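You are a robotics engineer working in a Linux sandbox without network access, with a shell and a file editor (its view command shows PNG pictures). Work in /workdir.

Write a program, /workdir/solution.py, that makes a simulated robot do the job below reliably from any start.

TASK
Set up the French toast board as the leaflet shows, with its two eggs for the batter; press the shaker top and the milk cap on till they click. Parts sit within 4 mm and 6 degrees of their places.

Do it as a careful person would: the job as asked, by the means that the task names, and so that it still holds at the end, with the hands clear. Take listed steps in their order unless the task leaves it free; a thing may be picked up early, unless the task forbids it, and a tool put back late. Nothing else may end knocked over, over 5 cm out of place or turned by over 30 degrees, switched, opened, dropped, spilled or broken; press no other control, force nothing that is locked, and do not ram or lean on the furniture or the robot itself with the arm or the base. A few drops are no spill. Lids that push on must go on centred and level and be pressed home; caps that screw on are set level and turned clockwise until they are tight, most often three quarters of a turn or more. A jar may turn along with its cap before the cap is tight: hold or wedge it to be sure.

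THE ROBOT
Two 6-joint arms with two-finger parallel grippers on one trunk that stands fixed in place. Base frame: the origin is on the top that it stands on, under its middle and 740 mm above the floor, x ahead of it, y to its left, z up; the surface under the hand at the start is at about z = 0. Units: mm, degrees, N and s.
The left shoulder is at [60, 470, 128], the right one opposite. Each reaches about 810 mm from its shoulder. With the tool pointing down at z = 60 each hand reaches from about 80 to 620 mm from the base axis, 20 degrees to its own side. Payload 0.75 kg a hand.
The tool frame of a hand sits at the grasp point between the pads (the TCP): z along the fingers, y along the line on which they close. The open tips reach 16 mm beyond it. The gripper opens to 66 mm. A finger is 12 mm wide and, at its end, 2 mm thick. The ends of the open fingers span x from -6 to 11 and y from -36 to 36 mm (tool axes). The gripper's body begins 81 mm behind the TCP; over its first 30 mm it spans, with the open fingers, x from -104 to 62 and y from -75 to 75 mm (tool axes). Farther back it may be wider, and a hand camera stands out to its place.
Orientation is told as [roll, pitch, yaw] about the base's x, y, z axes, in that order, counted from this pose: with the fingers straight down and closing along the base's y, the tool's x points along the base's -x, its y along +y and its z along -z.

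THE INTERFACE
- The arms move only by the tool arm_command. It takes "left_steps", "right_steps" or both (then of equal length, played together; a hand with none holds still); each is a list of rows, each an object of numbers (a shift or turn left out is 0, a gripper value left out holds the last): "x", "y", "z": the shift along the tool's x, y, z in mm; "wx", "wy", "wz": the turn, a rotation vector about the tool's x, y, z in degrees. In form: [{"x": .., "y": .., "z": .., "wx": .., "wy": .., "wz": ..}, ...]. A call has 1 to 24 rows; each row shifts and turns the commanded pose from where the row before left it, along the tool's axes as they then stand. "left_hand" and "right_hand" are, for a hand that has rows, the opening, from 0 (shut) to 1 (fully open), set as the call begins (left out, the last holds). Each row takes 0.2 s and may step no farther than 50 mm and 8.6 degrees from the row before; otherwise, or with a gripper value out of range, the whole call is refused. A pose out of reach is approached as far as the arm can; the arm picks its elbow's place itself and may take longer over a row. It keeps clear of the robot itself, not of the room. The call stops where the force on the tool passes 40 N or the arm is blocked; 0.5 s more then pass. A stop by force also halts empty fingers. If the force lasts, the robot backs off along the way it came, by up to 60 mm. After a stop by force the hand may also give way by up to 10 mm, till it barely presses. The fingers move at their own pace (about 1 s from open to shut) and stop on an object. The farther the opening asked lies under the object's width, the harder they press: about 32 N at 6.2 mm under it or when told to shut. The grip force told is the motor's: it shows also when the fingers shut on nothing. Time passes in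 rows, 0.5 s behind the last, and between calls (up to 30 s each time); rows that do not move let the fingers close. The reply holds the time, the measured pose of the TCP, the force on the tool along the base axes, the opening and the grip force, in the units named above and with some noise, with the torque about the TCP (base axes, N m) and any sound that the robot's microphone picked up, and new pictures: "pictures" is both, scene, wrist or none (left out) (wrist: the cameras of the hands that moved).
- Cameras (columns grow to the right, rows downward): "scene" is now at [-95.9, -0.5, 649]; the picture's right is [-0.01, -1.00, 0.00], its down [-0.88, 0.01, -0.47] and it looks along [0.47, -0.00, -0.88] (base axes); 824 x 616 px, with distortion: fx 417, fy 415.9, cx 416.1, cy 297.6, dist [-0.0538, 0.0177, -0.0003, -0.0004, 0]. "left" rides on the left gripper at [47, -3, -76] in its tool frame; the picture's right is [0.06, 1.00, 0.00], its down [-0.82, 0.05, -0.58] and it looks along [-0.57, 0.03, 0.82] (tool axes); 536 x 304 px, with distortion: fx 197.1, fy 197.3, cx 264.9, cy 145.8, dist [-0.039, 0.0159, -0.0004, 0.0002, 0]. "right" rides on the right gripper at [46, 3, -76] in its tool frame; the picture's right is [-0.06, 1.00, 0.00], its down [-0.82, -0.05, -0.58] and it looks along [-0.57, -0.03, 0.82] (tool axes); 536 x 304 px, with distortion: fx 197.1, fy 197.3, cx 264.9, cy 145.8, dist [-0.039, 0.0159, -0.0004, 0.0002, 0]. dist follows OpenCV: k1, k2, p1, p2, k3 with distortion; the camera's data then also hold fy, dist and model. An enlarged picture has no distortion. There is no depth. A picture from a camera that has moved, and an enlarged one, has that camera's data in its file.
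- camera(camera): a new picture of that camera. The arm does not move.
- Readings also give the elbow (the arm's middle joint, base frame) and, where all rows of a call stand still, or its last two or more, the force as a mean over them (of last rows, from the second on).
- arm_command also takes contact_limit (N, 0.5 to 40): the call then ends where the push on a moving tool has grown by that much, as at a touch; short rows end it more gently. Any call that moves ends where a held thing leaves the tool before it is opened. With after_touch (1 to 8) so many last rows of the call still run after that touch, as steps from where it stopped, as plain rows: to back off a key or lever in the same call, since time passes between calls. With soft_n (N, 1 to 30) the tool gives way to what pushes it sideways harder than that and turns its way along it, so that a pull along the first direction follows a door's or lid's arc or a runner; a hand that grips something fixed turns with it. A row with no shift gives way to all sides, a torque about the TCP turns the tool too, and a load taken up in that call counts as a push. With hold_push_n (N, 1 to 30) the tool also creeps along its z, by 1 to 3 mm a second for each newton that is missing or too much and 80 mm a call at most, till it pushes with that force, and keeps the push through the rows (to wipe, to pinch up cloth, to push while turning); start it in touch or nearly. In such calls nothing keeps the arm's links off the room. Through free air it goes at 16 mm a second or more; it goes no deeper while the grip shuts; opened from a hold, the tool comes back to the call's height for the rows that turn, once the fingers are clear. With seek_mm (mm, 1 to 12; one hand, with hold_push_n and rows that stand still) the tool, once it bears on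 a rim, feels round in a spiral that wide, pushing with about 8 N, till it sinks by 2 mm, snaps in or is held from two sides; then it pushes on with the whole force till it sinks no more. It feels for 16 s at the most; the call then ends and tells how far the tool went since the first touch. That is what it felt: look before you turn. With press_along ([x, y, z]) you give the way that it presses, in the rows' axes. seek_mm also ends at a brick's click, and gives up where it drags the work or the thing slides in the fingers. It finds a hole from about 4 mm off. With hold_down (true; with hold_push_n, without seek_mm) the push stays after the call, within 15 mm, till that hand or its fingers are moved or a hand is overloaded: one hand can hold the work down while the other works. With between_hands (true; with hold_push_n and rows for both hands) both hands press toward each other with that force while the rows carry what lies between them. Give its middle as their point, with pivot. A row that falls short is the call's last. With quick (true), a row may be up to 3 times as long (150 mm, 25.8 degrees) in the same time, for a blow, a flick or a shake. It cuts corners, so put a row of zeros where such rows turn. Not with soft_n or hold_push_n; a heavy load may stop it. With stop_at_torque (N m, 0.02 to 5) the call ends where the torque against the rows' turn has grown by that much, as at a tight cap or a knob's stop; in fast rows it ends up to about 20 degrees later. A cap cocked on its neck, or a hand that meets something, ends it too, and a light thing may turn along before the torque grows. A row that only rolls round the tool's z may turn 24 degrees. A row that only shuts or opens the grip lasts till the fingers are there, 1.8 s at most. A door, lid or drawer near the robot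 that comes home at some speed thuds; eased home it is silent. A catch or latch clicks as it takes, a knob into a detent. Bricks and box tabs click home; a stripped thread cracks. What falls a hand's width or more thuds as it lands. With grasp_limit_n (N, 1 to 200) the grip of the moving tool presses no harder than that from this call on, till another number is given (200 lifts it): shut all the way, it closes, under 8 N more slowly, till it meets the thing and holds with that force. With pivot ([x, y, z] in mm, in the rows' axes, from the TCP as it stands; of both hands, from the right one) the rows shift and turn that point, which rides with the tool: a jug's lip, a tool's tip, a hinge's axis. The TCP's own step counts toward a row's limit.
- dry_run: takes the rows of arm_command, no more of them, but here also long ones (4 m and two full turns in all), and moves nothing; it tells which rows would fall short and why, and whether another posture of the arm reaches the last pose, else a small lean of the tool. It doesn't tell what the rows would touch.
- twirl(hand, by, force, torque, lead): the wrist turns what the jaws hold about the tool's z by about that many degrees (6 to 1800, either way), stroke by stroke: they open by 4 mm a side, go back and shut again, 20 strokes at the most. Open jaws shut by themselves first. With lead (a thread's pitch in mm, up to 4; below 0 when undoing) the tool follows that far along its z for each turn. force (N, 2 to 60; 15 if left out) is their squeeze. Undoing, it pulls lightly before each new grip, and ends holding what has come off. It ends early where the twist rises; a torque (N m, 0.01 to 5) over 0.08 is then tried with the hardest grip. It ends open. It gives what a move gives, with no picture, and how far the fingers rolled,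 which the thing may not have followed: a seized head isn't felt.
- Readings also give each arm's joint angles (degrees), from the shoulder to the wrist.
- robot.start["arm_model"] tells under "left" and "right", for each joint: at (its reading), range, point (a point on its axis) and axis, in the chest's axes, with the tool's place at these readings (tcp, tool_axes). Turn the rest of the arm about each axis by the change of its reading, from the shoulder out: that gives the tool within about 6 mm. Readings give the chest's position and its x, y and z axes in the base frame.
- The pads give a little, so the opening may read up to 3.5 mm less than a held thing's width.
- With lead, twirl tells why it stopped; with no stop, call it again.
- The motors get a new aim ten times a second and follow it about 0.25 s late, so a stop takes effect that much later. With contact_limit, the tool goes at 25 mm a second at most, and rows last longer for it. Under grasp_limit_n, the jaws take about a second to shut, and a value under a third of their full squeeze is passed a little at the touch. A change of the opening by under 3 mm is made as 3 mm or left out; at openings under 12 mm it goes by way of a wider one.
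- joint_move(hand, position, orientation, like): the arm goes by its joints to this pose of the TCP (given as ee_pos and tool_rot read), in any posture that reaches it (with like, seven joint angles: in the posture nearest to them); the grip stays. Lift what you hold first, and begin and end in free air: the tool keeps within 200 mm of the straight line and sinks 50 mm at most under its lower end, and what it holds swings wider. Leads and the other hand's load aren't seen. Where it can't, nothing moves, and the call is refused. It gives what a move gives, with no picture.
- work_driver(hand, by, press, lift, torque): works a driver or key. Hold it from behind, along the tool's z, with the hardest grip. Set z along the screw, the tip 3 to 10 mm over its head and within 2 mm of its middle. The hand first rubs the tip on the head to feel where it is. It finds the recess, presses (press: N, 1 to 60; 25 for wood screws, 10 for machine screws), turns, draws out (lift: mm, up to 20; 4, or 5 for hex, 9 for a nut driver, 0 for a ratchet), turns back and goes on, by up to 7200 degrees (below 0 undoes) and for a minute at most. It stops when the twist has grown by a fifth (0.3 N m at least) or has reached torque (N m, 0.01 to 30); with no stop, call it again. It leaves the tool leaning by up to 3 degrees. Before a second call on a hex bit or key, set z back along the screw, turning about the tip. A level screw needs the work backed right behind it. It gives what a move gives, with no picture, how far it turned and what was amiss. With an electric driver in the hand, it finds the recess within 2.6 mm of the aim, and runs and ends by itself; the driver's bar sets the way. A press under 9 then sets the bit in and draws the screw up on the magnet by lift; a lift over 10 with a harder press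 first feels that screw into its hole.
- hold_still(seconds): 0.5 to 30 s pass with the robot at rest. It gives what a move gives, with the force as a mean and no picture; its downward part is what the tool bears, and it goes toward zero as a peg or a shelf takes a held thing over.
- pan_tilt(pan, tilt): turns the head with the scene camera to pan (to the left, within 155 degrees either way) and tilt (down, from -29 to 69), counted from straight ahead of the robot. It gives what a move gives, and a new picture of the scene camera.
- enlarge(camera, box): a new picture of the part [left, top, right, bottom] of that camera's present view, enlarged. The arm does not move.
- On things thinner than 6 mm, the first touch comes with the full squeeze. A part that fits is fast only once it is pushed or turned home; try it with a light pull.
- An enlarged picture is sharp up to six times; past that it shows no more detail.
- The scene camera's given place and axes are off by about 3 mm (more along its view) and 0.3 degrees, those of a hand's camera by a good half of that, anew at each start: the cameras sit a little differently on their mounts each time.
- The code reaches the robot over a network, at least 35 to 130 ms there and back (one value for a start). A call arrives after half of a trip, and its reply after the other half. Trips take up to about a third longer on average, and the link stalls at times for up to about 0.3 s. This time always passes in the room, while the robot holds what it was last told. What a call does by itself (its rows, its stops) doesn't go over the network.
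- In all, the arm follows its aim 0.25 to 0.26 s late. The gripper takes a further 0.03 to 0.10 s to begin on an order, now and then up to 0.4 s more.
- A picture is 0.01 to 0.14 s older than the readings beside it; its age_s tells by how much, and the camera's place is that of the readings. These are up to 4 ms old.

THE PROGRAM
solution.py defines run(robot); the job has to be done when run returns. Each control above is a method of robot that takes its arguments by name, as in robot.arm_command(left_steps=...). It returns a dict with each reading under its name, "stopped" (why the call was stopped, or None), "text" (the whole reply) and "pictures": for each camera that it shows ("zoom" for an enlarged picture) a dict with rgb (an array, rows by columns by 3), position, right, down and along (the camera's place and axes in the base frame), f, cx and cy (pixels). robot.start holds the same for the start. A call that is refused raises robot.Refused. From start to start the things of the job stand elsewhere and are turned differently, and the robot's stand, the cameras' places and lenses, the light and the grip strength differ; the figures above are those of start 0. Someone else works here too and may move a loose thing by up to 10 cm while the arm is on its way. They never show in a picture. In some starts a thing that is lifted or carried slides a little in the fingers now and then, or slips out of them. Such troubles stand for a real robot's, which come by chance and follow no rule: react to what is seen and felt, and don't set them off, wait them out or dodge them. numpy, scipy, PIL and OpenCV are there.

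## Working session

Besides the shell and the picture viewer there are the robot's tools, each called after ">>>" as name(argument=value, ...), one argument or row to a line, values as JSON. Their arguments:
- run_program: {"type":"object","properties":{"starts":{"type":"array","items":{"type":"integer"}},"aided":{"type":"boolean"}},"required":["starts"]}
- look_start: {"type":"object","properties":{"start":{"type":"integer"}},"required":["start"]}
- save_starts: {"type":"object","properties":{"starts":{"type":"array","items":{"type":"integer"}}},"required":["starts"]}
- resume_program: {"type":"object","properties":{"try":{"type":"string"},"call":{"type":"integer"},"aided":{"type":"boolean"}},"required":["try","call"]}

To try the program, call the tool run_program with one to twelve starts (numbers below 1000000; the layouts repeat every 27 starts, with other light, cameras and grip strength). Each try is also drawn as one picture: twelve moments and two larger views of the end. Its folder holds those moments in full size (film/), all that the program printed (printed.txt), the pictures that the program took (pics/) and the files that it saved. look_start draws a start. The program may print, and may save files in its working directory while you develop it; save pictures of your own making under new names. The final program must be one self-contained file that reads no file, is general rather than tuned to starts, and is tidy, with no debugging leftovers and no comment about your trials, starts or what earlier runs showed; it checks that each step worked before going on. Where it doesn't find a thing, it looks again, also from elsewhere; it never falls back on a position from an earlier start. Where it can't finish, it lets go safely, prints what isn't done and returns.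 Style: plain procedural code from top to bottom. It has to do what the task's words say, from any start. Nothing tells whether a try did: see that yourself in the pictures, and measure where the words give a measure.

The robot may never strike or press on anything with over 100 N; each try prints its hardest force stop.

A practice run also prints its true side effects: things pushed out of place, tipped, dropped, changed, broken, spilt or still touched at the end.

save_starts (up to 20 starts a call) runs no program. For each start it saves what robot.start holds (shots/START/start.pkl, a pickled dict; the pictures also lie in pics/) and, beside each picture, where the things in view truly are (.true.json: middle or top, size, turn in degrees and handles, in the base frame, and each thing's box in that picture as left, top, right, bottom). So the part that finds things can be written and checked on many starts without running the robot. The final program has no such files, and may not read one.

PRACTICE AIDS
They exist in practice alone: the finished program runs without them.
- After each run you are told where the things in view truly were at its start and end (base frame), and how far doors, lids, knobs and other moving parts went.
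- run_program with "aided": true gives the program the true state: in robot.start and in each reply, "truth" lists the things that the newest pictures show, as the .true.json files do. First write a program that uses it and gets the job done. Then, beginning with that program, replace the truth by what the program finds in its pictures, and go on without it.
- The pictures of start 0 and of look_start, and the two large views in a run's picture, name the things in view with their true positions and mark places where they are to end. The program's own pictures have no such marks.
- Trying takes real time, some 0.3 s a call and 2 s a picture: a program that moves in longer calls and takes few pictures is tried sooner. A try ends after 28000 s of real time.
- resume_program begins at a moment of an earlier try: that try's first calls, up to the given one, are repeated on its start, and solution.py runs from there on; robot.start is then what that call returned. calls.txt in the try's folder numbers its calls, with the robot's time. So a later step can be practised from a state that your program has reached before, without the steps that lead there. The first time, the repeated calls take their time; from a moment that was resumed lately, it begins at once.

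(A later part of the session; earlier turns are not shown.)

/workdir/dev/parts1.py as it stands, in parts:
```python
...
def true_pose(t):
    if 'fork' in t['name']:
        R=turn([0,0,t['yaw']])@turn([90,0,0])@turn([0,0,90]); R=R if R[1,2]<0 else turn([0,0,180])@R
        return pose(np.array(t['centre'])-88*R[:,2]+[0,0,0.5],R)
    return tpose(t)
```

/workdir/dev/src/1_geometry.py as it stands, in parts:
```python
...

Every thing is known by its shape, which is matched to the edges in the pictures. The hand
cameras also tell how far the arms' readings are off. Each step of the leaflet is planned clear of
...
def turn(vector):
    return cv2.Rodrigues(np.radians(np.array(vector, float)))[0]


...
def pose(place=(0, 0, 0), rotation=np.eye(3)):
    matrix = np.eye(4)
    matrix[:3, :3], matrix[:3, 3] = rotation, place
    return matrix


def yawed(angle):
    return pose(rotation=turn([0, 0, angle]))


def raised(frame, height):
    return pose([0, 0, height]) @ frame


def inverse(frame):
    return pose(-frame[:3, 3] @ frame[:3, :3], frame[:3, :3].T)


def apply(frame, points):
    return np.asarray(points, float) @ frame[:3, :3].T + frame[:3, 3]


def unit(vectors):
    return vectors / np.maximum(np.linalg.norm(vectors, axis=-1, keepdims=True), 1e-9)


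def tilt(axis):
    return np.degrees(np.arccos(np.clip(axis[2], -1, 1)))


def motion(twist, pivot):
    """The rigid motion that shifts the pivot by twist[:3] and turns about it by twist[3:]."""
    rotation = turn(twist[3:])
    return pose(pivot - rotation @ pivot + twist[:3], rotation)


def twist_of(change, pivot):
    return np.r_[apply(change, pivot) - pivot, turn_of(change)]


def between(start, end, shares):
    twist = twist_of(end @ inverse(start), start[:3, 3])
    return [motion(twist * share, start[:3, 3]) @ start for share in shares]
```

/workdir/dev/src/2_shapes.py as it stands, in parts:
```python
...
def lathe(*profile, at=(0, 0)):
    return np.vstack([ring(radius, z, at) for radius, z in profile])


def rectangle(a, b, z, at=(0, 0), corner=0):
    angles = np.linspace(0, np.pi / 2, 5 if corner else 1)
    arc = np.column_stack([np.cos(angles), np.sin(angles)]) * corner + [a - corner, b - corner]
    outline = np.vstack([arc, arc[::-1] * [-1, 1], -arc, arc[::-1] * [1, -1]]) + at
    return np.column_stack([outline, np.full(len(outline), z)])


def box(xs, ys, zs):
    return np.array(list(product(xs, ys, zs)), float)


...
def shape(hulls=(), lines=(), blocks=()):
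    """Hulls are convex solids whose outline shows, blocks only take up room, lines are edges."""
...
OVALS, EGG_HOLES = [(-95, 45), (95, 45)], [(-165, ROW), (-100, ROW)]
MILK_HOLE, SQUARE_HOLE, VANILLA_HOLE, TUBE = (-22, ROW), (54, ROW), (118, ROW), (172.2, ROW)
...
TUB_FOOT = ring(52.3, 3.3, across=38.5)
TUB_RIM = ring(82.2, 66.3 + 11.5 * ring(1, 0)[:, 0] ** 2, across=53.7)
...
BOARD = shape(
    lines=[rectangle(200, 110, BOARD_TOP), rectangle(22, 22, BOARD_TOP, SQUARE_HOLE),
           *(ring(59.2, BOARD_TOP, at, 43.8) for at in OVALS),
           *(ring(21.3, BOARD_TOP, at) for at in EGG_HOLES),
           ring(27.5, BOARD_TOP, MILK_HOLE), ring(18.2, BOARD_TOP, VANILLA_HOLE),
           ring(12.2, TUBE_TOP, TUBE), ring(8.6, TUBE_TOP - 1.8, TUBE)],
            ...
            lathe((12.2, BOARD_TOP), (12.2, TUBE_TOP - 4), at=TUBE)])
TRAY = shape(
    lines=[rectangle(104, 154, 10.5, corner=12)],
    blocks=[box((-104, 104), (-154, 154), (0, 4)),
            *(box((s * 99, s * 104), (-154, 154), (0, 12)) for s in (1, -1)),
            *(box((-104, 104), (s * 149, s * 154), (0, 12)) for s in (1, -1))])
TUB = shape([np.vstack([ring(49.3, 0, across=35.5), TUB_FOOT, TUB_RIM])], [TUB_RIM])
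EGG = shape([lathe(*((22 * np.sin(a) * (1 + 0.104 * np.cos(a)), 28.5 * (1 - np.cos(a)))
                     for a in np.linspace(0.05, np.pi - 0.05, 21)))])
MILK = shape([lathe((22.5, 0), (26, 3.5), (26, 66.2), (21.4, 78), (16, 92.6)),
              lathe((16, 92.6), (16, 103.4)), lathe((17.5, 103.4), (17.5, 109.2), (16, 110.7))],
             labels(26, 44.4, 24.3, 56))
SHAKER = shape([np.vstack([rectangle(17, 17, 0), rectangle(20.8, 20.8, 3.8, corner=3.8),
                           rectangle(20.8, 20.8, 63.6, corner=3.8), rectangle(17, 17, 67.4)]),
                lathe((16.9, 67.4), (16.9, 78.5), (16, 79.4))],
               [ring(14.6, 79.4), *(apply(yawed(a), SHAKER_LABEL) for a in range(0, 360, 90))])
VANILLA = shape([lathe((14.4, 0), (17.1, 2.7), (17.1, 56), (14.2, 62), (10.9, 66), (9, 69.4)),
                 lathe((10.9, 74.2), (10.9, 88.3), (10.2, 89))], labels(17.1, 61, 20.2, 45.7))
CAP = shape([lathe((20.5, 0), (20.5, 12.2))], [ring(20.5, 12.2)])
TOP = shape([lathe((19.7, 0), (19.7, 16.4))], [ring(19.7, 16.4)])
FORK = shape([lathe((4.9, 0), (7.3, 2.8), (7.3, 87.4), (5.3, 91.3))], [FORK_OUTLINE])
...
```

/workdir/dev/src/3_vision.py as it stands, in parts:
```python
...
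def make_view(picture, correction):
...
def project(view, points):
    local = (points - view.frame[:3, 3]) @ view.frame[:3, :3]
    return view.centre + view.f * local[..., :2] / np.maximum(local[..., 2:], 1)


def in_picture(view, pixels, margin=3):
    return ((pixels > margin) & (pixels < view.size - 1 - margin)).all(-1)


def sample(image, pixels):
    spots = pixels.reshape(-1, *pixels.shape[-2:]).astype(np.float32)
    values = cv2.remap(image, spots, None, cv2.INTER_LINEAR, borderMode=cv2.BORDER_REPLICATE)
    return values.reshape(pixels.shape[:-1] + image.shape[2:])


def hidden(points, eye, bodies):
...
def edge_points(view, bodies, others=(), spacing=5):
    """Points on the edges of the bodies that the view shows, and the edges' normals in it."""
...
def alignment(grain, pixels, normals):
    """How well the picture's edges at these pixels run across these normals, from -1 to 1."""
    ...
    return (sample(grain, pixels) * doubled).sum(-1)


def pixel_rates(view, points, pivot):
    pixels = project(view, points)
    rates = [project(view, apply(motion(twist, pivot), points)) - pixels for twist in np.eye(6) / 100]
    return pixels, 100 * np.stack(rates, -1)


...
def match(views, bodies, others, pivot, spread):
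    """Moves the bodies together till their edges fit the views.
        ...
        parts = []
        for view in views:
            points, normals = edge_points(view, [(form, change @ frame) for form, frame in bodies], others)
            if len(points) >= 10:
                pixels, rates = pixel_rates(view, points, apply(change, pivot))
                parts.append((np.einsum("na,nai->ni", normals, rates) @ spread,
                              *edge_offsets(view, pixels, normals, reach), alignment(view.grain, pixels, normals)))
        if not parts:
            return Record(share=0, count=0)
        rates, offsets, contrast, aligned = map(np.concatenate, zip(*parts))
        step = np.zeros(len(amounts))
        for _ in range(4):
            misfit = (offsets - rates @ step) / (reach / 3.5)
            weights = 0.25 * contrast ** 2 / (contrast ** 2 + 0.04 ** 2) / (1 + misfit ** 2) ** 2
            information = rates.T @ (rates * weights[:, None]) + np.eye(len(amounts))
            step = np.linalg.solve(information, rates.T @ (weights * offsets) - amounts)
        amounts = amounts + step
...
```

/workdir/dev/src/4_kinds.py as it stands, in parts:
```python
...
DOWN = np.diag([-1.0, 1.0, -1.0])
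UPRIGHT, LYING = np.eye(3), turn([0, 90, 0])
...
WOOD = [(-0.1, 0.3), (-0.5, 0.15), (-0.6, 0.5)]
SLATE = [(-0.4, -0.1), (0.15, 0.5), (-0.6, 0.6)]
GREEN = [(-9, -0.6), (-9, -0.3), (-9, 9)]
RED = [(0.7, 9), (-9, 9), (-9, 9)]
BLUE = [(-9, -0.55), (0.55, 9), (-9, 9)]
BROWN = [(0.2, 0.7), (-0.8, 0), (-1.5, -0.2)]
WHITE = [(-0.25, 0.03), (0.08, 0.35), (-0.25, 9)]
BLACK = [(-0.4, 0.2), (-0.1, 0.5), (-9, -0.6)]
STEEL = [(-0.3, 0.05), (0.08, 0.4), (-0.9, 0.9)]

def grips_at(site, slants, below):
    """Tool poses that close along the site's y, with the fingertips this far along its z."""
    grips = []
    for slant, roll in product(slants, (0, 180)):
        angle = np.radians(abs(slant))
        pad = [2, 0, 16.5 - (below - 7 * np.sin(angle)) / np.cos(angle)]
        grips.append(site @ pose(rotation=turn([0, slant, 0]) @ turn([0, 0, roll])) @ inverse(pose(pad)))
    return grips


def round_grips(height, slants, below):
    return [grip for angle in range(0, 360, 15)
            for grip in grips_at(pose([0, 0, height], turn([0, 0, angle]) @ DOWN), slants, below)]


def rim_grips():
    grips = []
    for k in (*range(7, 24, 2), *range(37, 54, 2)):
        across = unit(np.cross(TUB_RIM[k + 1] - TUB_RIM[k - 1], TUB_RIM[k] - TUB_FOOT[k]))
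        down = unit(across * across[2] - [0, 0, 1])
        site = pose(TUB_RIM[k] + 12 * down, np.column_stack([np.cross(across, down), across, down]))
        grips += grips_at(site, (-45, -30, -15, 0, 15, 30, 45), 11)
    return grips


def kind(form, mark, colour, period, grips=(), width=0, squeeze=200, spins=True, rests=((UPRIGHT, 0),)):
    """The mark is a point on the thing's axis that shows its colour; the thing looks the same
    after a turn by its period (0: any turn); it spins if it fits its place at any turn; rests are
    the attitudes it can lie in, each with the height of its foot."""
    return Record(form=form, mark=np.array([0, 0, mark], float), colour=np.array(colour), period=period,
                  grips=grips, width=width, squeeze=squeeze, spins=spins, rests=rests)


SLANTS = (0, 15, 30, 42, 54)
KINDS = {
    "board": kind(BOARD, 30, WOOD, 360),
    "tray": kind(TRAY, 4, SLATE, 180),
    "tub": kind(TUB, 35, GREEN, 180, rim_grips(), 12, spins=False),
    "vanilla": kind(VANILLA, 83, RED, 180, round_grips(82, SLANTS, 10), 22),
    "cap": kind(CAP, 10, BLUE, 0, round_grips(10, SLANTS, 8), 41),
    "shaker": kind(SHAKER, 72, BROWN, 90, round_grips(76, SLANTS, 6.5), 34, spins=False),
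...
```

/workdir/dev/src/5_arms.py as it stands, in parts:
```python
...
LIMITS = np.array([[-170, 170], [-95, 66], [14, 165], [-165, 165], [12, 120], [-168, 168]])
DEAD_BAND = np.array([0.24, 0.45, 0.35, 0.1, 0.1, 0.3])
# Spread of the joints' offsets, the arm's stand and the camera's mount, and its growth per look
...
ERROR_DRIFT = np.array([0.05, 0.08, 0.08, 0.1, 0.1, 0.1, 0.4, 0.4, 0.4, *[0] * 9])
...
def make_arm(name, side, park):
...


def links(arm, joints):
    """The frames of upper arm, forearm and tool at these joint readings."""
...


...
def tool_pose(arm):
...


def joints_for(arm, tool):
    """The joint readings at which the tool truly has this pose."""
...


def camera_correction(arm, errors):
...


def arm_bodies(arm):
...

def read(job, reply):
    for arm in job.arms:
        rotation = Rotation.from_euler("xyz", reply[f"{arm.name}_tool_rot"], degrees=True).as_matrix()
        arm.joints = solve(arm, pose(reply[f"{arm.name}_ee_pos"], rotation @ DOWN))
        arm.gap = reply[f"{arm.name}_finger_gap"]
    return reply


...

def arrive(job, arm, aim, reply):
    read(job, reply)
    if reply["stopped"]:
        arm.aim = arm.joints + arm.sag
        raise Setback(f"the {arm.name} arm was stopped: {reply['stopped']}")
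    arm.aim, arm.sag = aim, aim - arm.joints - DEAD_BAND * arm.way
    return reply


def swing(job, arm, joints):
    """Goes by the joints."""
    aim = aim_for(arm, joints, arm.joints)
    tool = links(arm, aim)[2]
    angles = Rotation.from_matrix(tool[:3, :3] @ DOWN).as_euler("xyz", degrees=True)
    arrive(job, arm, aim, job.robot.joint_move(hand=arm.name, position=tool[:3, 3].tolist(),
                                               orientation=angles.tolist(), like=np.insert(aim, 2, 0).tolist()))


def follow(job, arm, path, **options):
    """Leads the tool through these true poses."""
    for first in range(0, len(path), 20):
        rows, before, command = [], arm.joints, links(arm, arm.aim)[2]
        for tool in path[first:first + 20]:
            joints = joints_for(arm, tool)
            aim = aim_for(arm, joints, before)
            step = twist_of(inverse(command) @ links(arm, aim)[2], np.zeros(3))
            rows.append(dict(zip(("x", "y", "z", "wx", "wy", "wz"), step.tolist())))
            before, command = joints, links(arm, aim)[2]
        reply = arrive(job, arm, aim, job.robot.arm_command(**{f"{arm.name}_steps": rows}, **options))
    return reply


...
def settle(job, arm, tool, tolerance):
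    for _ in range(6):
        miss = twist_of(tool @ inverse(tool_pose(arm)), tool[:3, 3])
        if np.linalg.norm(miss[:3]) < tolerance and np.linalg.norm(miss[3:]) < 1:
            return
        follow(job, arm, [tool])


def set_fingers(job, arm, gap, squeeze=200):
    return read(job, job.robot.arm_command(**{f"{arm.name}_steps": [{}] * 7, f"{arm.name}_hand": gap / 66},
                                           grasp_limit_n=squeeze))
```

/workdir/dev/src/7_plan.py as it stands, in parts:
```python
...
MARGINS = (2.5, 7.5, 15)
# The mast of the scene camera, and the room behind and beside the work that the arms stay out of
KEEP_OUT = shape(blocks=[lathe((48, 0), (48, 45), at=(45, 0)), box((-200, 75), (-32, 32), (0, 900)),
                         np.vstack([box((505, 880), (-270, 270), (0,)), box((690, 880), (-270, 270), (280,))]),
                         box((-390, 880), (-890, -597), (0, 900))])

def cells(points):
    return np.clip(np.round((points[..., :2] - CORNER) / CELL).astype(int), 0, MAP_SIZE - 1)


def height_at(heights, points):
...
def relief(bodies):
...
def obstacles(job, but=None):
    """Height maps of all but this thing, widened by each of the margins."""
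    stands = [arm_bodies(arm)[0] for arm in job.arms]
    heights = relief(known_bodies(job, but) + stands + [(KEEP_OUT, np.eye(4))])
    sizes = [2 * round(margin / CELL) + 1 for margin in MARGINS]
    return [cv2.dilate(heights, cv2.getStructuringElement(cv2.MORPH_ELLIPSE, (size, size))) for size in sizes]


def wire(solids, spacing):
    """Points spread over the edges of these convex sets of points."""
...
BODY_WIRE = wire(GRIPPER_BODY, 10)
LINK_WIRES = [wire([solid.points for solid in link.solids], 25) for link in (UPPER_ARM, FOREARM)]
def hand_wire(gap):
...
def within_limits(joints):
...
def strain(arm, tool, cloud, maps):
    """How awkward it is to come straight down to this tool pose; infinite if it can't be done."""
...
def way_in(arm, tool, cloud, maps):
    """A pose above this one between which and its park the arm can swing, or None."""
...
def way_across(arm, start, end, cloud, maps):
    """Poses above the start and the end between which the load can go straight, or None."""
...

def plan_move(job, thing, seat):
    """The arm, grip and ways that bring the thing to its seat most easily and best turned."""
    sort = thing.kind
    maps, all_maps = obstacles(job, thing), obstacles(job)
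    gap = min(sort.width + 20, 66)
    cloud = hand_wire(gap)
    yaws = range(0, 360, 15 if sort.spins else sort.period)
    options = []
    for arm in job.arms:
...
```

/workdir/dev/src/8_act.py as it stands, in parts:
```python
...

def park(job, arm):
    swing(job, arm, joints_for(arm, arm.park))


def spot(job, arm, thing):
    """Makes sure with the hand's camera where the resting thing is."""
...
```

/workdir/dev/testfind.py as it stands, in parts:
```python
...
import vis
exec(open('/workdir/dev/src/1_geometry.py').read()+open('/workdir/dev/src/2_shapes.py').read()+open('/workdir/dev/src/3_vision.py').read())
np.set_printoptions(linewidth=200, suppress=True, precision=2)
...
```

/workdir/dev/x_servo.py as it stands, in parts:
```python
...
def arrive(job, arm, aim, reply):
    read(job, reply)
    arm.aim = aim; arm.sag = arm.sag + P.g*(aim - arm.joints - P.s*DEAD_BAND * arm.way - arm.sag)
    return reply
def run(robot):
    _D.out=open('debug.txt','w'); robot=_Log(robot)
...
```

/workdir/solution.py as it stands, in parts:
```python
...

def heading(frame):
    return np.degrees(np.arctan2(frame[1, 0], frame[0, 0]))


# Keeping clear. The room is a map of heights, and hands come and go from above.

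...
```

```bash
cd /workdir; cp -r dev/src dev/src_v1; python - <<'E'
import re
def sub(f,a,b,n=1):
    s=open(f).read(); assert a in s,(f,a); open(f,'w').write(s.replace(a,b,n))
f='dev/src/2_shapes.py'
s=open(f).read()
a=s.index('TRAY = shape('); b=s.index('TUB = shape(')
s=s[:a]+'''TRAY = shape(
    [np.vstack([rectangle(104, 154, z, corner=12) for z in (0, 4)])], [rectangle(104, 154, 11, corner=12)],
    [*(box((s * 99.5, s * 103.5), (-149, 149), (0, 11.4)) for s in (1, -1)),
     *(box((-99, 99), (s * 149.5, s * 153.5), (0, 11.4)) for s in (1, -1))])
'''+s[b:]
open(f,'w').write(s)

f='dev/src/3_vision.py'
sub(f,'''def pixel_rates(''','''def agreement(views, bodies, others):
    """The alignment at each point of the bodies' edges in the views."""
    scores = [np.zeros(0)]
    for view in views:
        points, normals = edge_points(view, bodies, others, 3)
        if len(points):
            scores.append(alignment(view.grain, project(view, points), normals))
    return np.concatenate(scores)


def pixel_rates(''')
sub(f,"return Record(share=0, count=0)","return Record(change=np.eye(4), share=0, count=0)")

f='dev/src/5_arms.py'
sub(f,"DEAD_BAND = np.array([0.24, 0.45, 0.35, 0.1, 0.1, 0.3])","DEAD_BAND = np.array([0.19, 0.36, 0.28, 0.08, 0.08, 0.24])\nSTIFFNESS = np.array([43, 265, 227, 10, 37, 10]) * 1000.0  # N mm per radian")
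sub(f,'''        arm.gap = reply[f"{arm.name}_finger_gap"]
''','''        arm.gap = reply[f"{arm.name}_finger_gap"]
    job.clicks += any(sound in str(reply.get("heard")) for sound in ("click", "snap"))
''')
sub(f,'''def arrive(job, arm, aim, reply):
    read(job, reply)''','''def arrive(job, arm, aim, reply, gain=1):
    """Takes in the reply to a move, and this share of the miss as sag."""
    read(job, reply)''')
sub(f,"    arm.aim, arm.sag = aim, aim - arm.joints - DEAD_BAND * arm.way\n","    arm.aim = aim\n    arm.sag = arm.sag + gain * (aim - arm.joints - DEAD_BAND * arm.way - arm.sag)\n")
sub(f,"def follow(job, arm, path, **options):","def follow(job, arm, path, gain=1, **options):")
sub(f,'''reply = arrive(job, arm, aim, job.robot.arm_command(**{f"{arm.name}_steps": rows}, **options))''','''reply = arrive(job, arm, aim, job.robot.arm_command(**{f"{arm.name}_steps": rows}, **options), gain)''')
sub(f,"        follow(job, arm, [tool])\n","        follow(job, arm, between(tool_pose(arm), tool, (0.5, 1)), 0.6)\n")
sub(f,'''def set_fingers(''','''def park(job, arm):
    swing(job, arm, joints_for(arm, arm.park))


def set_fingers(''')

f='dev/src/4_kinds.py'
s=open(f).read()
a=s.index('def grips_at(')
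s=s[:a]+'''def grips_at(site, slants, below):
    """Tool poses that close along the site's y, with the fingertips this far along its z."""
    grips = []
    for slant, roll in product(slants, (0, 180)):
        angle = np.radians(abs(slant))
        pad = [2, 0, 16.5 - (below - 7 * np.sin(angle)) / np.cos(angle)]
        grips.append(site @ pose(rotation=turn([0, slant, 0]) @ turn([0, 0, roll])) @ inverse(pose(pad)))
    return grips


def round_grips(height, below, slants=(0, 15, 30, 42, 54)):
    return [grip for angle in range(0, 360, 15)
            for grip in grips_at(pose([0, 0, height], turn([0, 0, angle]) @ DOWN), slants, below)]


def side_grips(height, below, slants, step=15):
    """Grips from the side of an upright thing, leaning toward its head."""
    return [grip for angle in range(0, 360, step)
            for grip in grips_at(pose([0, 0, height], turn([0, 0, angle]) @ LYING), slants, below)]


def rim_grips():
    grips = []
    for k in (*range(7, 24, 2), *range(37, 54, 2)):
        across = unit(np.cross(TUB_RIM[k + 1] - TUB_RIM[k - 1], TUB_RIM[k] - TUB_FOOT[k]))
        down = unit(across * across[2] - [0, 0, 1])
        site = pose(TUB_RIM[k] + 12 * down, np.column_stack([np.cross(across, down), across, down]))
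        grips += grips_at(site, (-45, -30, -15, 0, 15, 30, 45), 11)
    return grips


def kind(form, mark, colour, period, holds=(), squeeze=200, spins=True, rests=((UPRIGHT, 0),)):
    """The mark is a point on the thing's axis that shows its colour. The thing looks the same after
    a turn by its period (0: any turn), and spins if it fits its place at any turn. Holds are pairs
    of a width and grips, the best first; rests are attitudes, each with the height of the foot."""
    return Record(form=form, mark=np.array([0, 0, mark], float), colour=np.array(colour), period=period,
                  holds=holds, squeeze=squeeze, spins=spins, rests=rests)


KINDS = {
    "board": kind(BOARD, 30, WOOD, 360),
    "tray": kind(TRAY, 4, SLATE, 180),
    "tub": kind(TUB, 35, GREEN, 180, [(2, rim_grips())], spins=False),
    "vanilla": kind(VANILLA, 83, RED, 180, [(22, round_grips(82, 10))]),
    "cap": kind(CAP, 10, BLUE, 0, [(41, round_grips(10, 8)), (41, round_grips(10, 3))]),
    "shaker": kind(SHAKER, 72, BROWN, 90, [(34, round_grips(76, 6.5))], spins=False),
    "milk": kind(MILK, 90, WHITE, 180, [(35, round_grips(106, 12))]),
    "egg": kind(EGG, 32, WHITE, 0, [(44, round_grips(26, 8.5))], squeeze=9),
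    "fork": kind(FORK, 45, BLACK, 180, [(14, side_grips(66, 7, (45, 35, 25, 15)))],
                 rests=((LYING, 14), (LYING, 7.3))),
    "top": kind(TOP, 15, STEEL, 0, [(40, round_grips(12, 8.5)), (40, round_grips(14, 4.5))]),
}


'''
open(f,'w').write(s)
E
cat > dev/src/6_look.py <<'E'
# Finding things. A thing whose place isn't known has the pose None.

REGIONS = [box((40, 600), ys, (0, 60)) for ys in ((100, 620), (-320, 320), (-620, -100))]


def body(thing):
    return thing.kind.form, thing.pose


def known_bodies(job, but=None):
    return [body(thing) for thing in job.things if thing.pose is not None and thing is not but]


def robot_bodies(job):
    return [part for arm in job.arms for part in arm_bodies(arm)]


def scene_view(job, points):
    """An enlarged view of the scene camera that takes in these points."""
    whole = job.whole
    local = (points - whole["position"]) @ np.column_stack([whole["right"], whole["down"], whole["along"]])
    flat = local[:, :2] / local[:, 2:]
    flat *= 1 + whole["dist"][0] * (flat ** 2).sum(1, keepdims=True)
    pixels, size = flat * whole["f"] + [whole["cx"], whole["cy"]], np.array(whole["rgb"].shape[1::-1])
    half = size * np.clip(((np.ptp(pixels, axis=0) + 24) / size).max(), 1 / 6, 1) / 2
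    middle = np.clip((pixels.min(0) + pixels.max(0)) / 2, half, size - half)
    reply = job.robot.enlarge(camera="scene", box=[int(x) for x in (*middle - half, *middle + half)])
    return make_view(reply["pictures"]["zoom"], job.level)


def close_view(job, thing, frame):
    return scene_view(job, apply(frame, thing.kind.form.points))


def hand_view(job, arm, but=None):
    """The view of the hand's camera. Where it sees the known things corrects the arm's errors."""
    read(job, job.robot.hold_still(seconds=0.5))
    picture = job.robot.enlarge(camera=arm.name, box=[48, 0, 488, 250])["pictures"]["zoom"]
    correction, pivot = camera_correction(arm, arm.errors), tool_pose(arm)[:3, 3]
    view = make_view(picture, correction)
    rates = np.column_stack([twist_of(correction @ inverse(camera_correction(arm, arm.errors + nudge)), pivot)
                             for nudge in np.eye(18) / 100]) * 100
    root = np.linalg.cholesky(arm.covariance + np.diag(ERROR_DRIFT ** 2))
    others = arm_bodies(arm)[3:]
    if but is not None:
        others.append((but.kind.form, but.pose if arm.held is None else tool_pose(arm) @ arm.held))
    fit = match([view], known_bodies(job, but), others, pivot, rates @ root)
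    if fit.share > 0.5 and fit.count > 40:
        arm.errors = arm.errors + root @ fit.amounts
        arm.covariance = root @ fit.covariance @ root.T
        view.frame = camera_correction(arm, arm.errors) @ inverse(correction) @ view.frame
    return view


def fit_thing(job, thing, guess, views, shift, lift, lean, spin):
    """The pose that fits the views, within about these mm and degrees of the guess, and how well."""
    fit = match(views, [(thing.kind.form, guess)], known_bodies(job, thing) + robot_bodies(job),
                apply(guess, thing.kind.mark), np.diag([shift, shift, lift, lean, lean, spin]))
    return Record(pose=fit.change @ guess, share=fit.share * (fit.count >= 30))


def best_turned(job, thing, frame, views):
    others = known_bodies(job, thing) + robot_bodies(job)
    return max((frame @ yawed(angle) for angle in range(0, thing.kind.period or 1, 3)),
               key=lambda turned: agreement(views, [(thing.kind.form, turned)], others).sum())


def table_tone(job, views):
    grid, colours = box(range(100, 500, 10), range(-510, 510, 10), (0,)), []
    for view in views:
        bare = ~hidden(grid, view.frame[:3, 3], known_bodies(job) + robot_bodies(job))
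        colours.append(sample(view.image, project(view, grid))[bare & in_picture(view, project(view, grid))])
    return np.log(np.median(np.vstack(colours), axis=0) - 10)


def guesses(job, thing, view, table):
    """Poses at which the view shows the thing's colour and outline, each with its score."""
    sort, eye = thing.kind, view.frame[:3, 3]
    size = np.ptp(sort.form.points, axis=0).max()
    step, turn_step = (8, 3) if size > 200 else (3, 1000 / size if size > 150 else 15)
    stride = step * view.f / (1.15 * eye[2])
    tone = (np.log(view.image - 10) - table) @ np.array([[1, 0, 0], [-1, -1, 1], [0, 1, 0]])
    coloured = ((tone > sort.colour[:, 0]) & (tone < sort.colour[:, 1])).all(2).astype(np.float32)
    coloured = cv2.blur(coloured, (int(step * stride) + 1,) * 2)
    grain = cv2.GaussianBlur(view.grain, (0, 0), stride / 2.5)
    grid = box(np.arange(-20, 640, step), np.arange(-640, 640, step), (0,))
    if sort.holds:
        grounds = [body(other) for other in job.things if other.pose is not None and not other.kind.holds]
        grid[:, 2] = height_at(relief(grounds), grid)
        grid = grid[height_at(relief(known_bodies(job)), grid) <= grid[:, 2]]
    else:
        grounds = [body(other) for other in job.things if other.pose is not None and not other.kind.holds]
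        grid = grid[height_at(cv2.dilate(relief(grounds), np.ones((50, 50))), grid) == 0]
    found = []
    for attitude, foot in sort.rests:
        spots = grid + [0, 0, foot + (attitude @ sort.mark)[2]]
        pixels = project(view, spots)
        columns, rows = np.clip(pixels.round().astype(int), 0, view.size - 1).T
        spots = spots[in_picture(view, pixels, 5 * stride) & (coloured[rows, columns] > 0.2)]
        spots = spots[~hidden(spots, eye, known_bodies(job) + robot_bodies(job))]
        patches = spots[:, :2] // (40 * step) @ [1000, 1]
        for patch in np.unique(patches):
            group = spots[patches == patch]
            middle, trials = group.mean(0), []
            for yaw in np.arange(0, (sort.period or 1) if attitude is UPRIGHT else 360, turn_step):
                frame = pose(middle, turn([0, 0, yaw]) @ attitude) @ pose(-sort.mark)
                points, normals = edge_points(view, [(sort.form, frame)], spacing=2 * stride)
                if len(points) >= 10:
                    sums = alignment(grain, project(view, points + (group - middle)[:, None]), normals).sum(1)
                    trials.append((sums.max() / (len(points) + 5), pose(group[sums.argmax()] - middle) @ frame))
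            found += sorted(trials, key=lambda trial: -trial[0])[:1]
    return found


def search(job, thing, views, from_scene):
    """Looks for the thing in the views, and checks the likeliest places more closely."""
    table = table_tone(job, views)
    found = sorted((guess for view in views for guess in guesses(job, thing, view, table)),
                   key=lambda guess: -guess[0])
    best, tried = Record(pose=None, share=0.6), []
    for _, guess in found:
        if best.share > 0.8 or len(tried) == 6:
            break
        if any(np.abs(guess - other).max() < 5 and np.abs(guess - other)[:3, :3].max() < 0.3 for other in tried):
            continue
        tried.append(guess)
        close = [close_view(job, thing, guess)] if from_scene else views
        fit = fit_thing(job, thing, guess, close, 4, 0.5, 0.2, 6 if thing.kind.holds else 1.5)
        if thing.kind.holds and thing.kind.period and fit.share > 0.45:
            fit = fit_thing(job, thing, best_turned(job, thing, fit.pose, close), close, 2, 0.5, 0.2, 3)
        best = max(best, fit, key=lambda fit: fit.share)
    thing.pose = best.pose


def level_by_board(job, views):
    """Corrects the scene camera so that the board lies flat on the table."""
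    board = job.board
    seen = fit_thing(job, board, board.pose, [close_view(job, board, board.pose)], 3, 3, 0.4, 1).pose
    board.pose = pose([*seen[:2, 3], 0]) @ yawed(heading(seen))
    job.level = board.pose @ inverse(seen) @ job.level
    for view in views:
        view.frame = board.pose @ inverse(seen) @ view.frame


def has_moved(job, thing, views):
    scores = agreement(views, [body(thing)], known_bodies(job, thing) + robot_bodies(job))
    return len(scores) > 20 and scores.mean() < 0.15


def survey(job):
    """Checks with the scene camera that all things are where they were, and finds those that aren't."""
    views = [scene_view(job, region) for region in REGIONS]
    doubtful = [(thing, thing.pose) for thing in job.things if thing.pose is None or has_moved(job, thing, views)]
    for thing, _ in doubtful:
        thing.pose = None
    for thing, before in doubtful:
        for guess in (before, thing.tried and seat_pose(thing)):
            if thing.pose is None and guess is not None:
                fit = fit_thing(job, thing, guess, [close_view(job, thing, guess)], 4, 1, 1, 4)
                thing.pose = fit.pose if fit.share > 0.7 else None
        if thing.pose is None:
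            search(job, thing, views, True)
        if thing is job.board and thing.pose is not None:
            level_by_board(job, views)


def seat_pose(thing):
    return None if thing.base.pose is None else thing.base.pose @ thing.seat


E
python - <<'E'
def sub(f,a,b,n=1):
    s=open(f).read(); assert a in s,(f,a); open(f,'w').write(s.replace(a,b,n))
sub('/workdir/dev/src/1_geometry.py','''def motion(''','''def heading(frame):
    return np.degrees(np.arctan2(frame[1, 0], frame[0, 0]))


def motion(''')
sub('/workdir/dev/src/6_look.py','''    if sort.holds:
        grounds = [body(other) for other in job.things if other.pose is not None and not other.kind.holds]
        grid[:, 2] = height_at(relief(grounds), grid)
        grid = grid[height_at(relief(known_bodies(job)), grid) <= grid[:, 2]]
    else:
        grounds = [body(other) for other in job.things if other.pose is not None and not other.kind.holds]
        grid = grid[height_at(cv2.dilate(relief(grounds), np.ones((50, 50))), grid) == 0]
''','''    ground = relief([body(other) for other in job.things if other.pose is not None and not other.kind.holds])
    if sort.holds:
        grid[:, 2] = height_at(ground, grid)
        grid = grid[height_at(relief(known_bodies(job)), grid) <= grid[:, 2]]
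    else:
        grid = grid[height_at(cv2.dilate(ground, np.ones((50, 50))), grid) == 0]
''')
f='/workdir/dev/src/7_plan.py'
s=open(f).read()
a=s.index('# The mast of'); b=s.index('def cells(')
s=s[:a]+'''MAST = shape(blocks=[lathe((48, 0), (48, 45), at=(45, 0)), box((-200, 75), (-32, 32), (0, 900))])
# The arms stay out of the room behind the board, where the leaflet leans, and beside the right arm
BEHIND = shape(blocks=[np.vstack([box((0, 350), (-270, 270), (0,)), box((160, 350), (-270, 270), (280,))])])
BESIDE = shape(blocks=[box((-390, 880), (-890, -597), (0, 900))])


'''+s[b:]
s=s.replace('''    stands = [arm_bodies(arm)[0] for arm in job.arms]
    heights = relief(known_bodies(job, but) + stands + [(KEEP_OUT, np.eye(4))])
''','''    far_edge = max(apply(job.board.pose, BOARD.points)[:, 0].max() + 20, 490)
    fixed = [(MAST, np.eye(4)), (BESIDE, np.eye(4)), (BEHIND, pose([far_edge, job.board.pose[1, 3], 0]))]
    heights = relief(known_bodies(job, but) + fixed + [arm_bodies(arm)[0] for arm in job.arms])
''')
a=s.index('def plan_move(')
s=s[:a]+'''def move_options(job, thing, seat, grips, cloud, maps):
    """The arms, grips and turns at the seat that can be had, the easiest and best turned first."""
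    sort, options = thing.kind, []
    for arm in job.arms:
        strains = {}
        for grip in grips:
            first = strain(arm, thing.pose @ grip, cloud, maps)
            for yaw in range(0, 360, 15 if sort.spins else sort.period) if first < np.inf else ():
                end = seat @ yawed(yaw) @ grip
                key = (end.round(1) + 0).tobytes()
                if key not in strains:
                    strains[key] = strain(arm, end, cloud, maps)
                wrong = min(yaw % sort.period, -yaw % sort.period) if sort.period else 0
                swept = np.abs(joints_for(arm, end) - joints_for(arm, thing.pose @ grip))[3:].max()
                options.append((first + strains[key] + swept / 100 + 8 * (wrong > 0) + wrong / 5, arm, grip, yaw))
    return [option[1:] for option in sorted(options, key=lambda option: option[0]) if option[0] < np.inf]


def plan_move(job, thing, seat):
    """The arm, grip and ways that bring the thing to this seat, or None."""
    form = thing.kind.form
    maps, all_maps = obstacles(job, thing), obstacles(job)
    load = wire([solid.points for solid in form.solids] + [form.points], 8)
    for (width, grips), spare in product(thing.kind.holds, (22, 11)):
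        gap = min(max(width, 10) + spare, 66)
        cloud = hand_wire(gap)
        options = move_options(job, thing, seat, grips, cloud, maps)
        for arm, grip, yaw in options[:30] + options[30::len(options) // 60 + 1]:
            start, goal = thing.pose @ grip, seat @ yawed(yaw)
            come = way_in(arm, start, cloud, all_maps)
            leave = way_in(arm, goal @ grip, cloud, np.maximum(maps, relief([(form, goal)])))
            if come is not None and leave is not None:
                across = way_across(arm, start, goal @ grip, np.vstack([cloud, apply(inverse(grip), load)]), maps)
                if across:
                    return Record(arm=arm, grip=grip, width=width, gap=gap, origin=thing.pose, goal=goal,
                                  come=come, across=across, leave=leave)
    return None


'''
open(f,'w').write(s)
E
cat > dev/testplan.py <<'E'
import sys,pickle,json,glob,time
sys.path.insert(0,'/workdir/dev')
from parts1 import true_pose
exec(''.join(open(f).read() for f in sorted(glob.glob('/workdir/dev/src/[1-7]_*.py'))))
np.set_printoptions(linewidth=200, suppress=True, precision=2)
NAMES={'station board':'board','egg tray':'tray','milk and spice tray':'tray','dipping tub':'tub','vanilla bottle':'vanilla','milk bottle cap':'cap','square cinnamon shaker':'shaker','small milk bottle':'milk','white egg':'egg','beating fork':'fork','shaker top':'top'}
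def layout(s):
    tr=json.load(open(glob.glob(f'/workdir/shots/{s}/pics/*scene.true.json')[0])); tr=tr if isinstance(tr,list) else tr['things']
    job=Record(arms=[make_arm('left',1,[200,560,260]),make_arm('right',-1,[250,-480,300])])
    job.things=[Record(name=NAMES[t['name']],kind=KINDS[NAMES[t['name']]],pose=true_pose(t)) for t in tr if t['name'] in NAMES]
    job.board=job.things[0]
    for a in job.arms: a.joints=joints_for(a,a.park); a.gap=66
    return job
def steps_of(job):
    B=job.things[0].pose; by=lambda n:[t for t in job.things if t.name==n]
    steps=[]
    for n,ats in (('tub',OVALS),('egg',EGG_HOLES)):
        ps=[B@pose([*a,16]) for a in ats]; th=by(n)
        if sum(((t.pose-p)[:2,3]**2).sum() for t,p in zip(th,ps))>sum(((t.pose-p)[:2,3]**2).sum() for t,p in zip(th[::-1],ps)): th=th[::-1]
        steps+=list(zip(th,ps))
    for n,a,z in (('milk',MILK_HOLE,16),('cap',MILK_HOLE,117),('shaker',SQUARE_HOLE,16),('top',SQUARE_HOLE,85),('vanilla',VANILLA_HOLE,16),('fork',TUBE,30)): steps.append((by(n)[0],B@pose([*a,z])))
    return steps
if __name__=='__main__':
  for s in eval(sys.argv[1]):
    job=layout(s); t0=time.time(); line=[]
    for t,p in steps_of(job):
        for rep in range(3):
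            pl=plan_move(job,t,p)
            if pl is None: line.append(t.name[:4]+':NONE'); break
            line.append(f"{t.name[:4]}:{pl.arm.name[0]}{tilt(-(t.pose@pl.grip)[:3,2]):.0f}"+(f"/{tilt(-(pl.goal@pl.grip)[:3,2]):.0f}" if t.name=='fork' else '')+('!' if pl.gap<pl.width+20 else '')); t.pose=pl.goal
            if not t.kind.period or round(heading(inverse(p)@pl.goal))%t.kind.period==0: break
        t.pose=p
    print(s,round(heading(job.board.pose)),*line,round(time.time()-t0),flush=True)
E
cd dev; (python testplan.py "range(0,27,2)" > /tmp/a.txt &  python testplan.py "range(1,27,2)" > /tmp/b.txt; wait); cat /tmp/a.txt /tmp/b.txt | sort -n
```

```text
0 -172 tub:l18 tub:r16 egg:l0 egg:l15 milk:r30 cap:r30 shak:r30 top:r30 vani:r15 fork:l45/45 12
1 -97 tub:l14 tub:r22 egg:l0 egg:l15 milk:r15 cap:r30 shak:r0 top:r15 vani:r0 fork:l38/65! fork:r45/45 10
2 172 tub:r23 tub:l14 egg:l15 egg:l15 milk:r15 cap:r15 shak:r0 top:r0 vani:r0 fork:l45/45 12
3 -91 tub:l14 tub:r16 egg:l0 egg:l15 milk:r15 cap:r15 shak:r0 top:r15 vani:r0 fork:l45/45 13
4 -9 tub:l18 tub:r20 egg:l15 egg:l15 milk:r15 cap:r15 shak:r15 top:r15 vani:r15 fork:l45/45 17
5 178 tub:r15 tub:l16 egg:l0 egg:l15 milk:r30 cap:r30 shak:r15 top:r30 vani:r15 fork:l45/45 17
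6 -89 tub:l16 tub:r15 egg:l0 egg:l15 milk:r15 cap:r15 shak:r0 top:r0 vani:r0 fork:l45/45 18
7 -4 tub:l18 tub:r23 egg:l15 egg:l0 milk:r0 cap:r0 shak:r0 top:r15 vani:r0 fork:l45/45 fork:r45/45 18
8 -179 tub:l47 tub:r14 egg:l30 egg:l15 milk:r0 cap:r30 shak:r0 top:r0 vani:r0 fork:l45/45 fork:r45/45 12
9 -94 tub:l14 tub:r18 egg:l0 egg:l15 milk:r15 cap:r15 shak:r0 top:r0 vani:r0 fork:NONE 19
10 -95 tub:l15 tub:r15 egg:l0 egg:l15 milk:r15 cap:r15 shak:r0 top:r15 vani:r0 fork:l45/45 10
11 -90 tub:l15 tub:r18 egg:l0 egg:l15 milk:r15 cap:r15 shak:r0 top:r0 vani:r0 fork:l45/45 16
12 -155 tub:l15 tub:r15 egg:l0 egg:l15 milk:r30 cap:r30 shak:r15 top:r15 vani:r15 fork:l45/45 23
13 -91 tub:l18 tub:r15 egg:l15 egg:l15 milk:r30 cap:r30 shak:r15 top:r15 vani:r0 fork:l45/45 11
14 -92 tub:l14 tub:r23 egg:l0 egg:l15 milk:r15 cap:r15 shak:r0 top:r0 vani:r0 fork:l38/65! fork:r45/45 10
15 -158 tub:l15 tub:r14 egg:l15 egg:l15 milk:r0 cap:r15 shak:r0 top:r0 vani:r0 fork:l45/45 9
16 -15 tub:l14 tub:r22 egg:l15 egg:l15 milk:r15 cap:r15 shak:r15 top:r30! vani:r15 fork:l45/45 9
17 -93 tub:l14 tub:r18 egg:l0 egg:l15 milk:r15 cap:r15 shak:r0 top:r0 vani:r0 fork:NONE 11
18 96 tub:r18 tub:l14 egg:l15 egg:l15 milk:r15 cap:r30 shak:r42 top:r30 vani:r54 fork:l47/45 19
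19 -90 tub:l14 tub:r18 egg:l15 egg:l15 milk:r15 cap:r15 shak:r0 top:r15 vani:r0 fork:l45/45 28
20 0 tub:l14 tub:r15 egg:NONE egg:NONE milk:r0 cap:r15 shak:r0 top:r30 vani:r0 fork:NONE 10
21 -90 tub:l14 tub:r18 egg:l0 egg:l15 milk:r0 cap:r15 shak:r0 top:r0 vani:r0 fork:l45/45 9
22 -91 tub:l14 tub:r22 egg:l0 egg:l15 milk:r15 cap:r15 shak:r0 top:r0 vani:r0 fork:l45/45 8
23 -85 tub:l14 tub:r15 egg:l0 egg:l15 milk:r15 cap:r15 shak:r0 top:r0 vani:r0 fork:l45/45 fork:r45/45 11
24 -94 tub:l16 tub:r15 egg:l0 egg:l15 milk:r15 cap:r15 shak:r0 top:r15 vani:r0 fork:NONE 11
25 172 tub:r15 tub:l18 egg:l15 egg:l15 milk:r30 cap:l30 shak:r30 top:r30 vani:r30 fork:l35/55 18
26 -91 tub:l16 tub:r15 egg:l0 egg:l15 milk:r15 cap:r15 shak:r0 top:r0 vani:r0 fork:l45/45 11
```

```bash
cd /workdir/dev; cat > diag.py <<'E'
from testplan import *
def why(arm,tool,cloud,maps):
    for T in (tool,raised(tool,60)):
        q=joints_for(arm,T)
        if not within_limits(q): return 'lim%d%s'%(np.flatnonzero((q<=LIMITS[:,0])|(q>=LIMITS[:,1]))[0],'h' if T is not tool else '')
        upper,fore,_=links(arm,q)
        for n,P in (('fing',apply(T,cloud)-[0,0,.5]),('body',apply(T,BODY_WIRE)-[0,0,5.5]),('upper',apply(upper,LINK_WIRES[0])),('fore',apply(fore,LINK_WIRES[1]))):
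            if (height_at(maps[0],P)>=P[:,2]).any(): return n+('h' if T is not tool else '')
    return 'ok'
from collections import Counter
for s,k in eval(sys.argv[1]):
    job=layout(s); st=steps_of(job)
    for t,p in st[:k]: t.pose=p
    t,seat=st[k]; maps=obstacles(job,t); w,grips=t.kind.holds[0]; cloud=hand_wire(min(66,w+22))
    print(s,t.name,t.pose[:3,3],seat[:3,3])
    for arm in job.arms:
        print('  ',arm.name,'pick',dict(Counter(why(arm,t.pose@g,cloud,maps) for g in grips)))
        print('  ',arm.name,'place',dict(Counter(why(arm,seat@g,cloud,maps) for g in grips)))
    opts=move_options(job,t,seat,grips,cloud,maps); print('  options',len(opts))
    form=t.kind.form; load=wire([x.points for x in form.solids]+[form.points],8)
    for arm,grip,yaw in opts[:3]+opts[3::len(opts)//5+1]:
        start,goal=t.pose@grip,seat@yawed(yaw)
        print('   ',arm.name,yaw,joints_for(arm,start).round(),joints_for(arm,goal@grip).round(),way_in(arm,start,cloud,obstacles(job)) is not None,way_in(arm,goal@grip,cloud,np.maximum(maps,relief([(form,goal)]))) is not None,way_across(arm,start,goal@grip,np.vstack([cloud,apply(inverse(grip),load)]),maps) is not None)
E
python diag.py "[(9,9),(24,9),(20,2),(20,9)]"; python - <<'E'
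import pickle
st=pickle.load(open('/workdir/shots/0/start.pkl','rb'))
m=st['arm_model']['left']
print([ (j.get('at'),j.get('range')) for j in (m['joints'] if 'joints' in m else m.values()) if isinstance(j,dict)] or m)
E
```

```text
9 fork [282.67 436.67  18.5 ] [ 262.15 -177.04   30.  ]
   left pick {'lim1': 60, 'lim4': 20, 'fing': 84, 'body': 3, 'ok': 20, 'lim5': 5}
   left place {'ok': 7, 'body': 10, 'fing': 32, 'lim4': 4, 'fore': 7, 'lim1': 132}
   right pick {'lim1': 192}
   right place {'lim4h': 1, 'body': 15, 'lim4': 40, 'ok': 93, 'fing': 28, 'upperh': 6, 'lim3': 6, 'lim5': 3}
  options 4
    left 210 [ 51.  14. 127. -31.  77. 153.] [  75.   40.   65.  -15.   32. -159.] True True False
    left 225 [ 46.  19. 120. -25.  83. 137.] [  75.   40.   65.  -15.   32. -159.] True True False
    left 240 [ 51.  14. 127. -31.  77. 153.] [  82.   50.   45.  -39.   58. -118.] True True False
    left 255 [ 46.  19. 120. -25.  83. 137.] [  82.   50.   45.  -39.   58. -118.] True True False
24 fork [285.61 493.88  18.5 ] [ 251.15 -122.04   30.  ]
   left pick {'lim1': 59, 'lim4': 23, 'fing': 74, 'body': 3, 'ok': 20, 'lim5': 4, 'lim2': 9}
   left place {'ok': 7, 'body': 16, 'lim4': 4, 'fing': 43, 'fore': 10, 'lim1': 112}
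   right pick {'lim1': 192}
   right place {'lim4': 50, 'lim4h': 3, 'body': 17, 'ok': 90, 'fing': 24, 'lim5': 2, 'lim3': 2, 'lim1': 4}
  options 2
    left 210 [ 42.  10. 134. -35.  72. 151.] [  75.   29.   84.  -19.   24. -155.] True True False
    left 225 [ 37.  15. 127. -29.  78. 135.] [  75.   29.   84.  -19.   24. -155.] True True False
20 egg [360. 346.   4.] [ 145. -161.   16.]
   left pick {'ok': 185, 'body': 21, 'fing': 17, 'lim5': 14, 'lim4': 3}
   left place {'lim1': 174, 'fing': 34, 'body': 11, 'lim2h': 5, 'lim5': 2, 'lim4': 4, 'fore': 10}
   right pick {'lim1': 240}
   right place {'ok': 152, 'fing': 47, 'body': 10, 'lim5': 16, 'upperh': 11, 'lim3': 4}
  options 0
20 fork [279.46 387.99  18.5 ] [ 482.2 -161.    30. ]
   left pick {'lim1': 61, 'lim4': 25, 'fing': 78, 'body': 2, 'ok': 20, 'lim5': 6}
   left place {'lim1': 171, 'body': 4, 'fing': 13, 'lim5': 1, 'lim4': 3}
   right pick {'lim1': 192}
   right place {'ok': 35, 'body': 24, 'fing': 48, 'lim4': 4, 'lim5': 1, 'lim1': 80}
  options 0
{'at': [52.55, 20.71, 0.0, 58.97, 0.01, 101.61, 52.27], 'range': [[-175.0, 175.0], [-104.0, 70.0], [0.0, 0.0], [2.0, 178.0], [-175.0, 175.0], [-105.0, 126.0], [-175.0, 175.0]], 'point': [[60.0, 470.0, -48.0], [60.0, 470.0, 0.0], [60.0, 470.0, 0.0], [158.4, 341.6, 259.6], [278.0, 185.3, 295.4], [337.8, 107.2, 313.3], [336.4, 109.1, 208.6]], 'axis': [[0.0, 0.0, -1.0], [0.7939, 0.6081, 0.0], [0.0, 0.0, 0.0], [0.7939, 0.6081, 0.0], [-0.5982, 0.781, -0.1792], [0.7939, 0.608, -0.0002], [0.0139, -0.0178, 0.9997]], 'slides': [False, False, False, False, False, False, False], 'tcp': [335.1, 110.8, 113.6], 'tool_axes': [[-0.9999, 0.0041, 0.0131], [0.0043, 0.9998, 0.0177], [-0.0131, 0.0178, -0.9998]]}
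```

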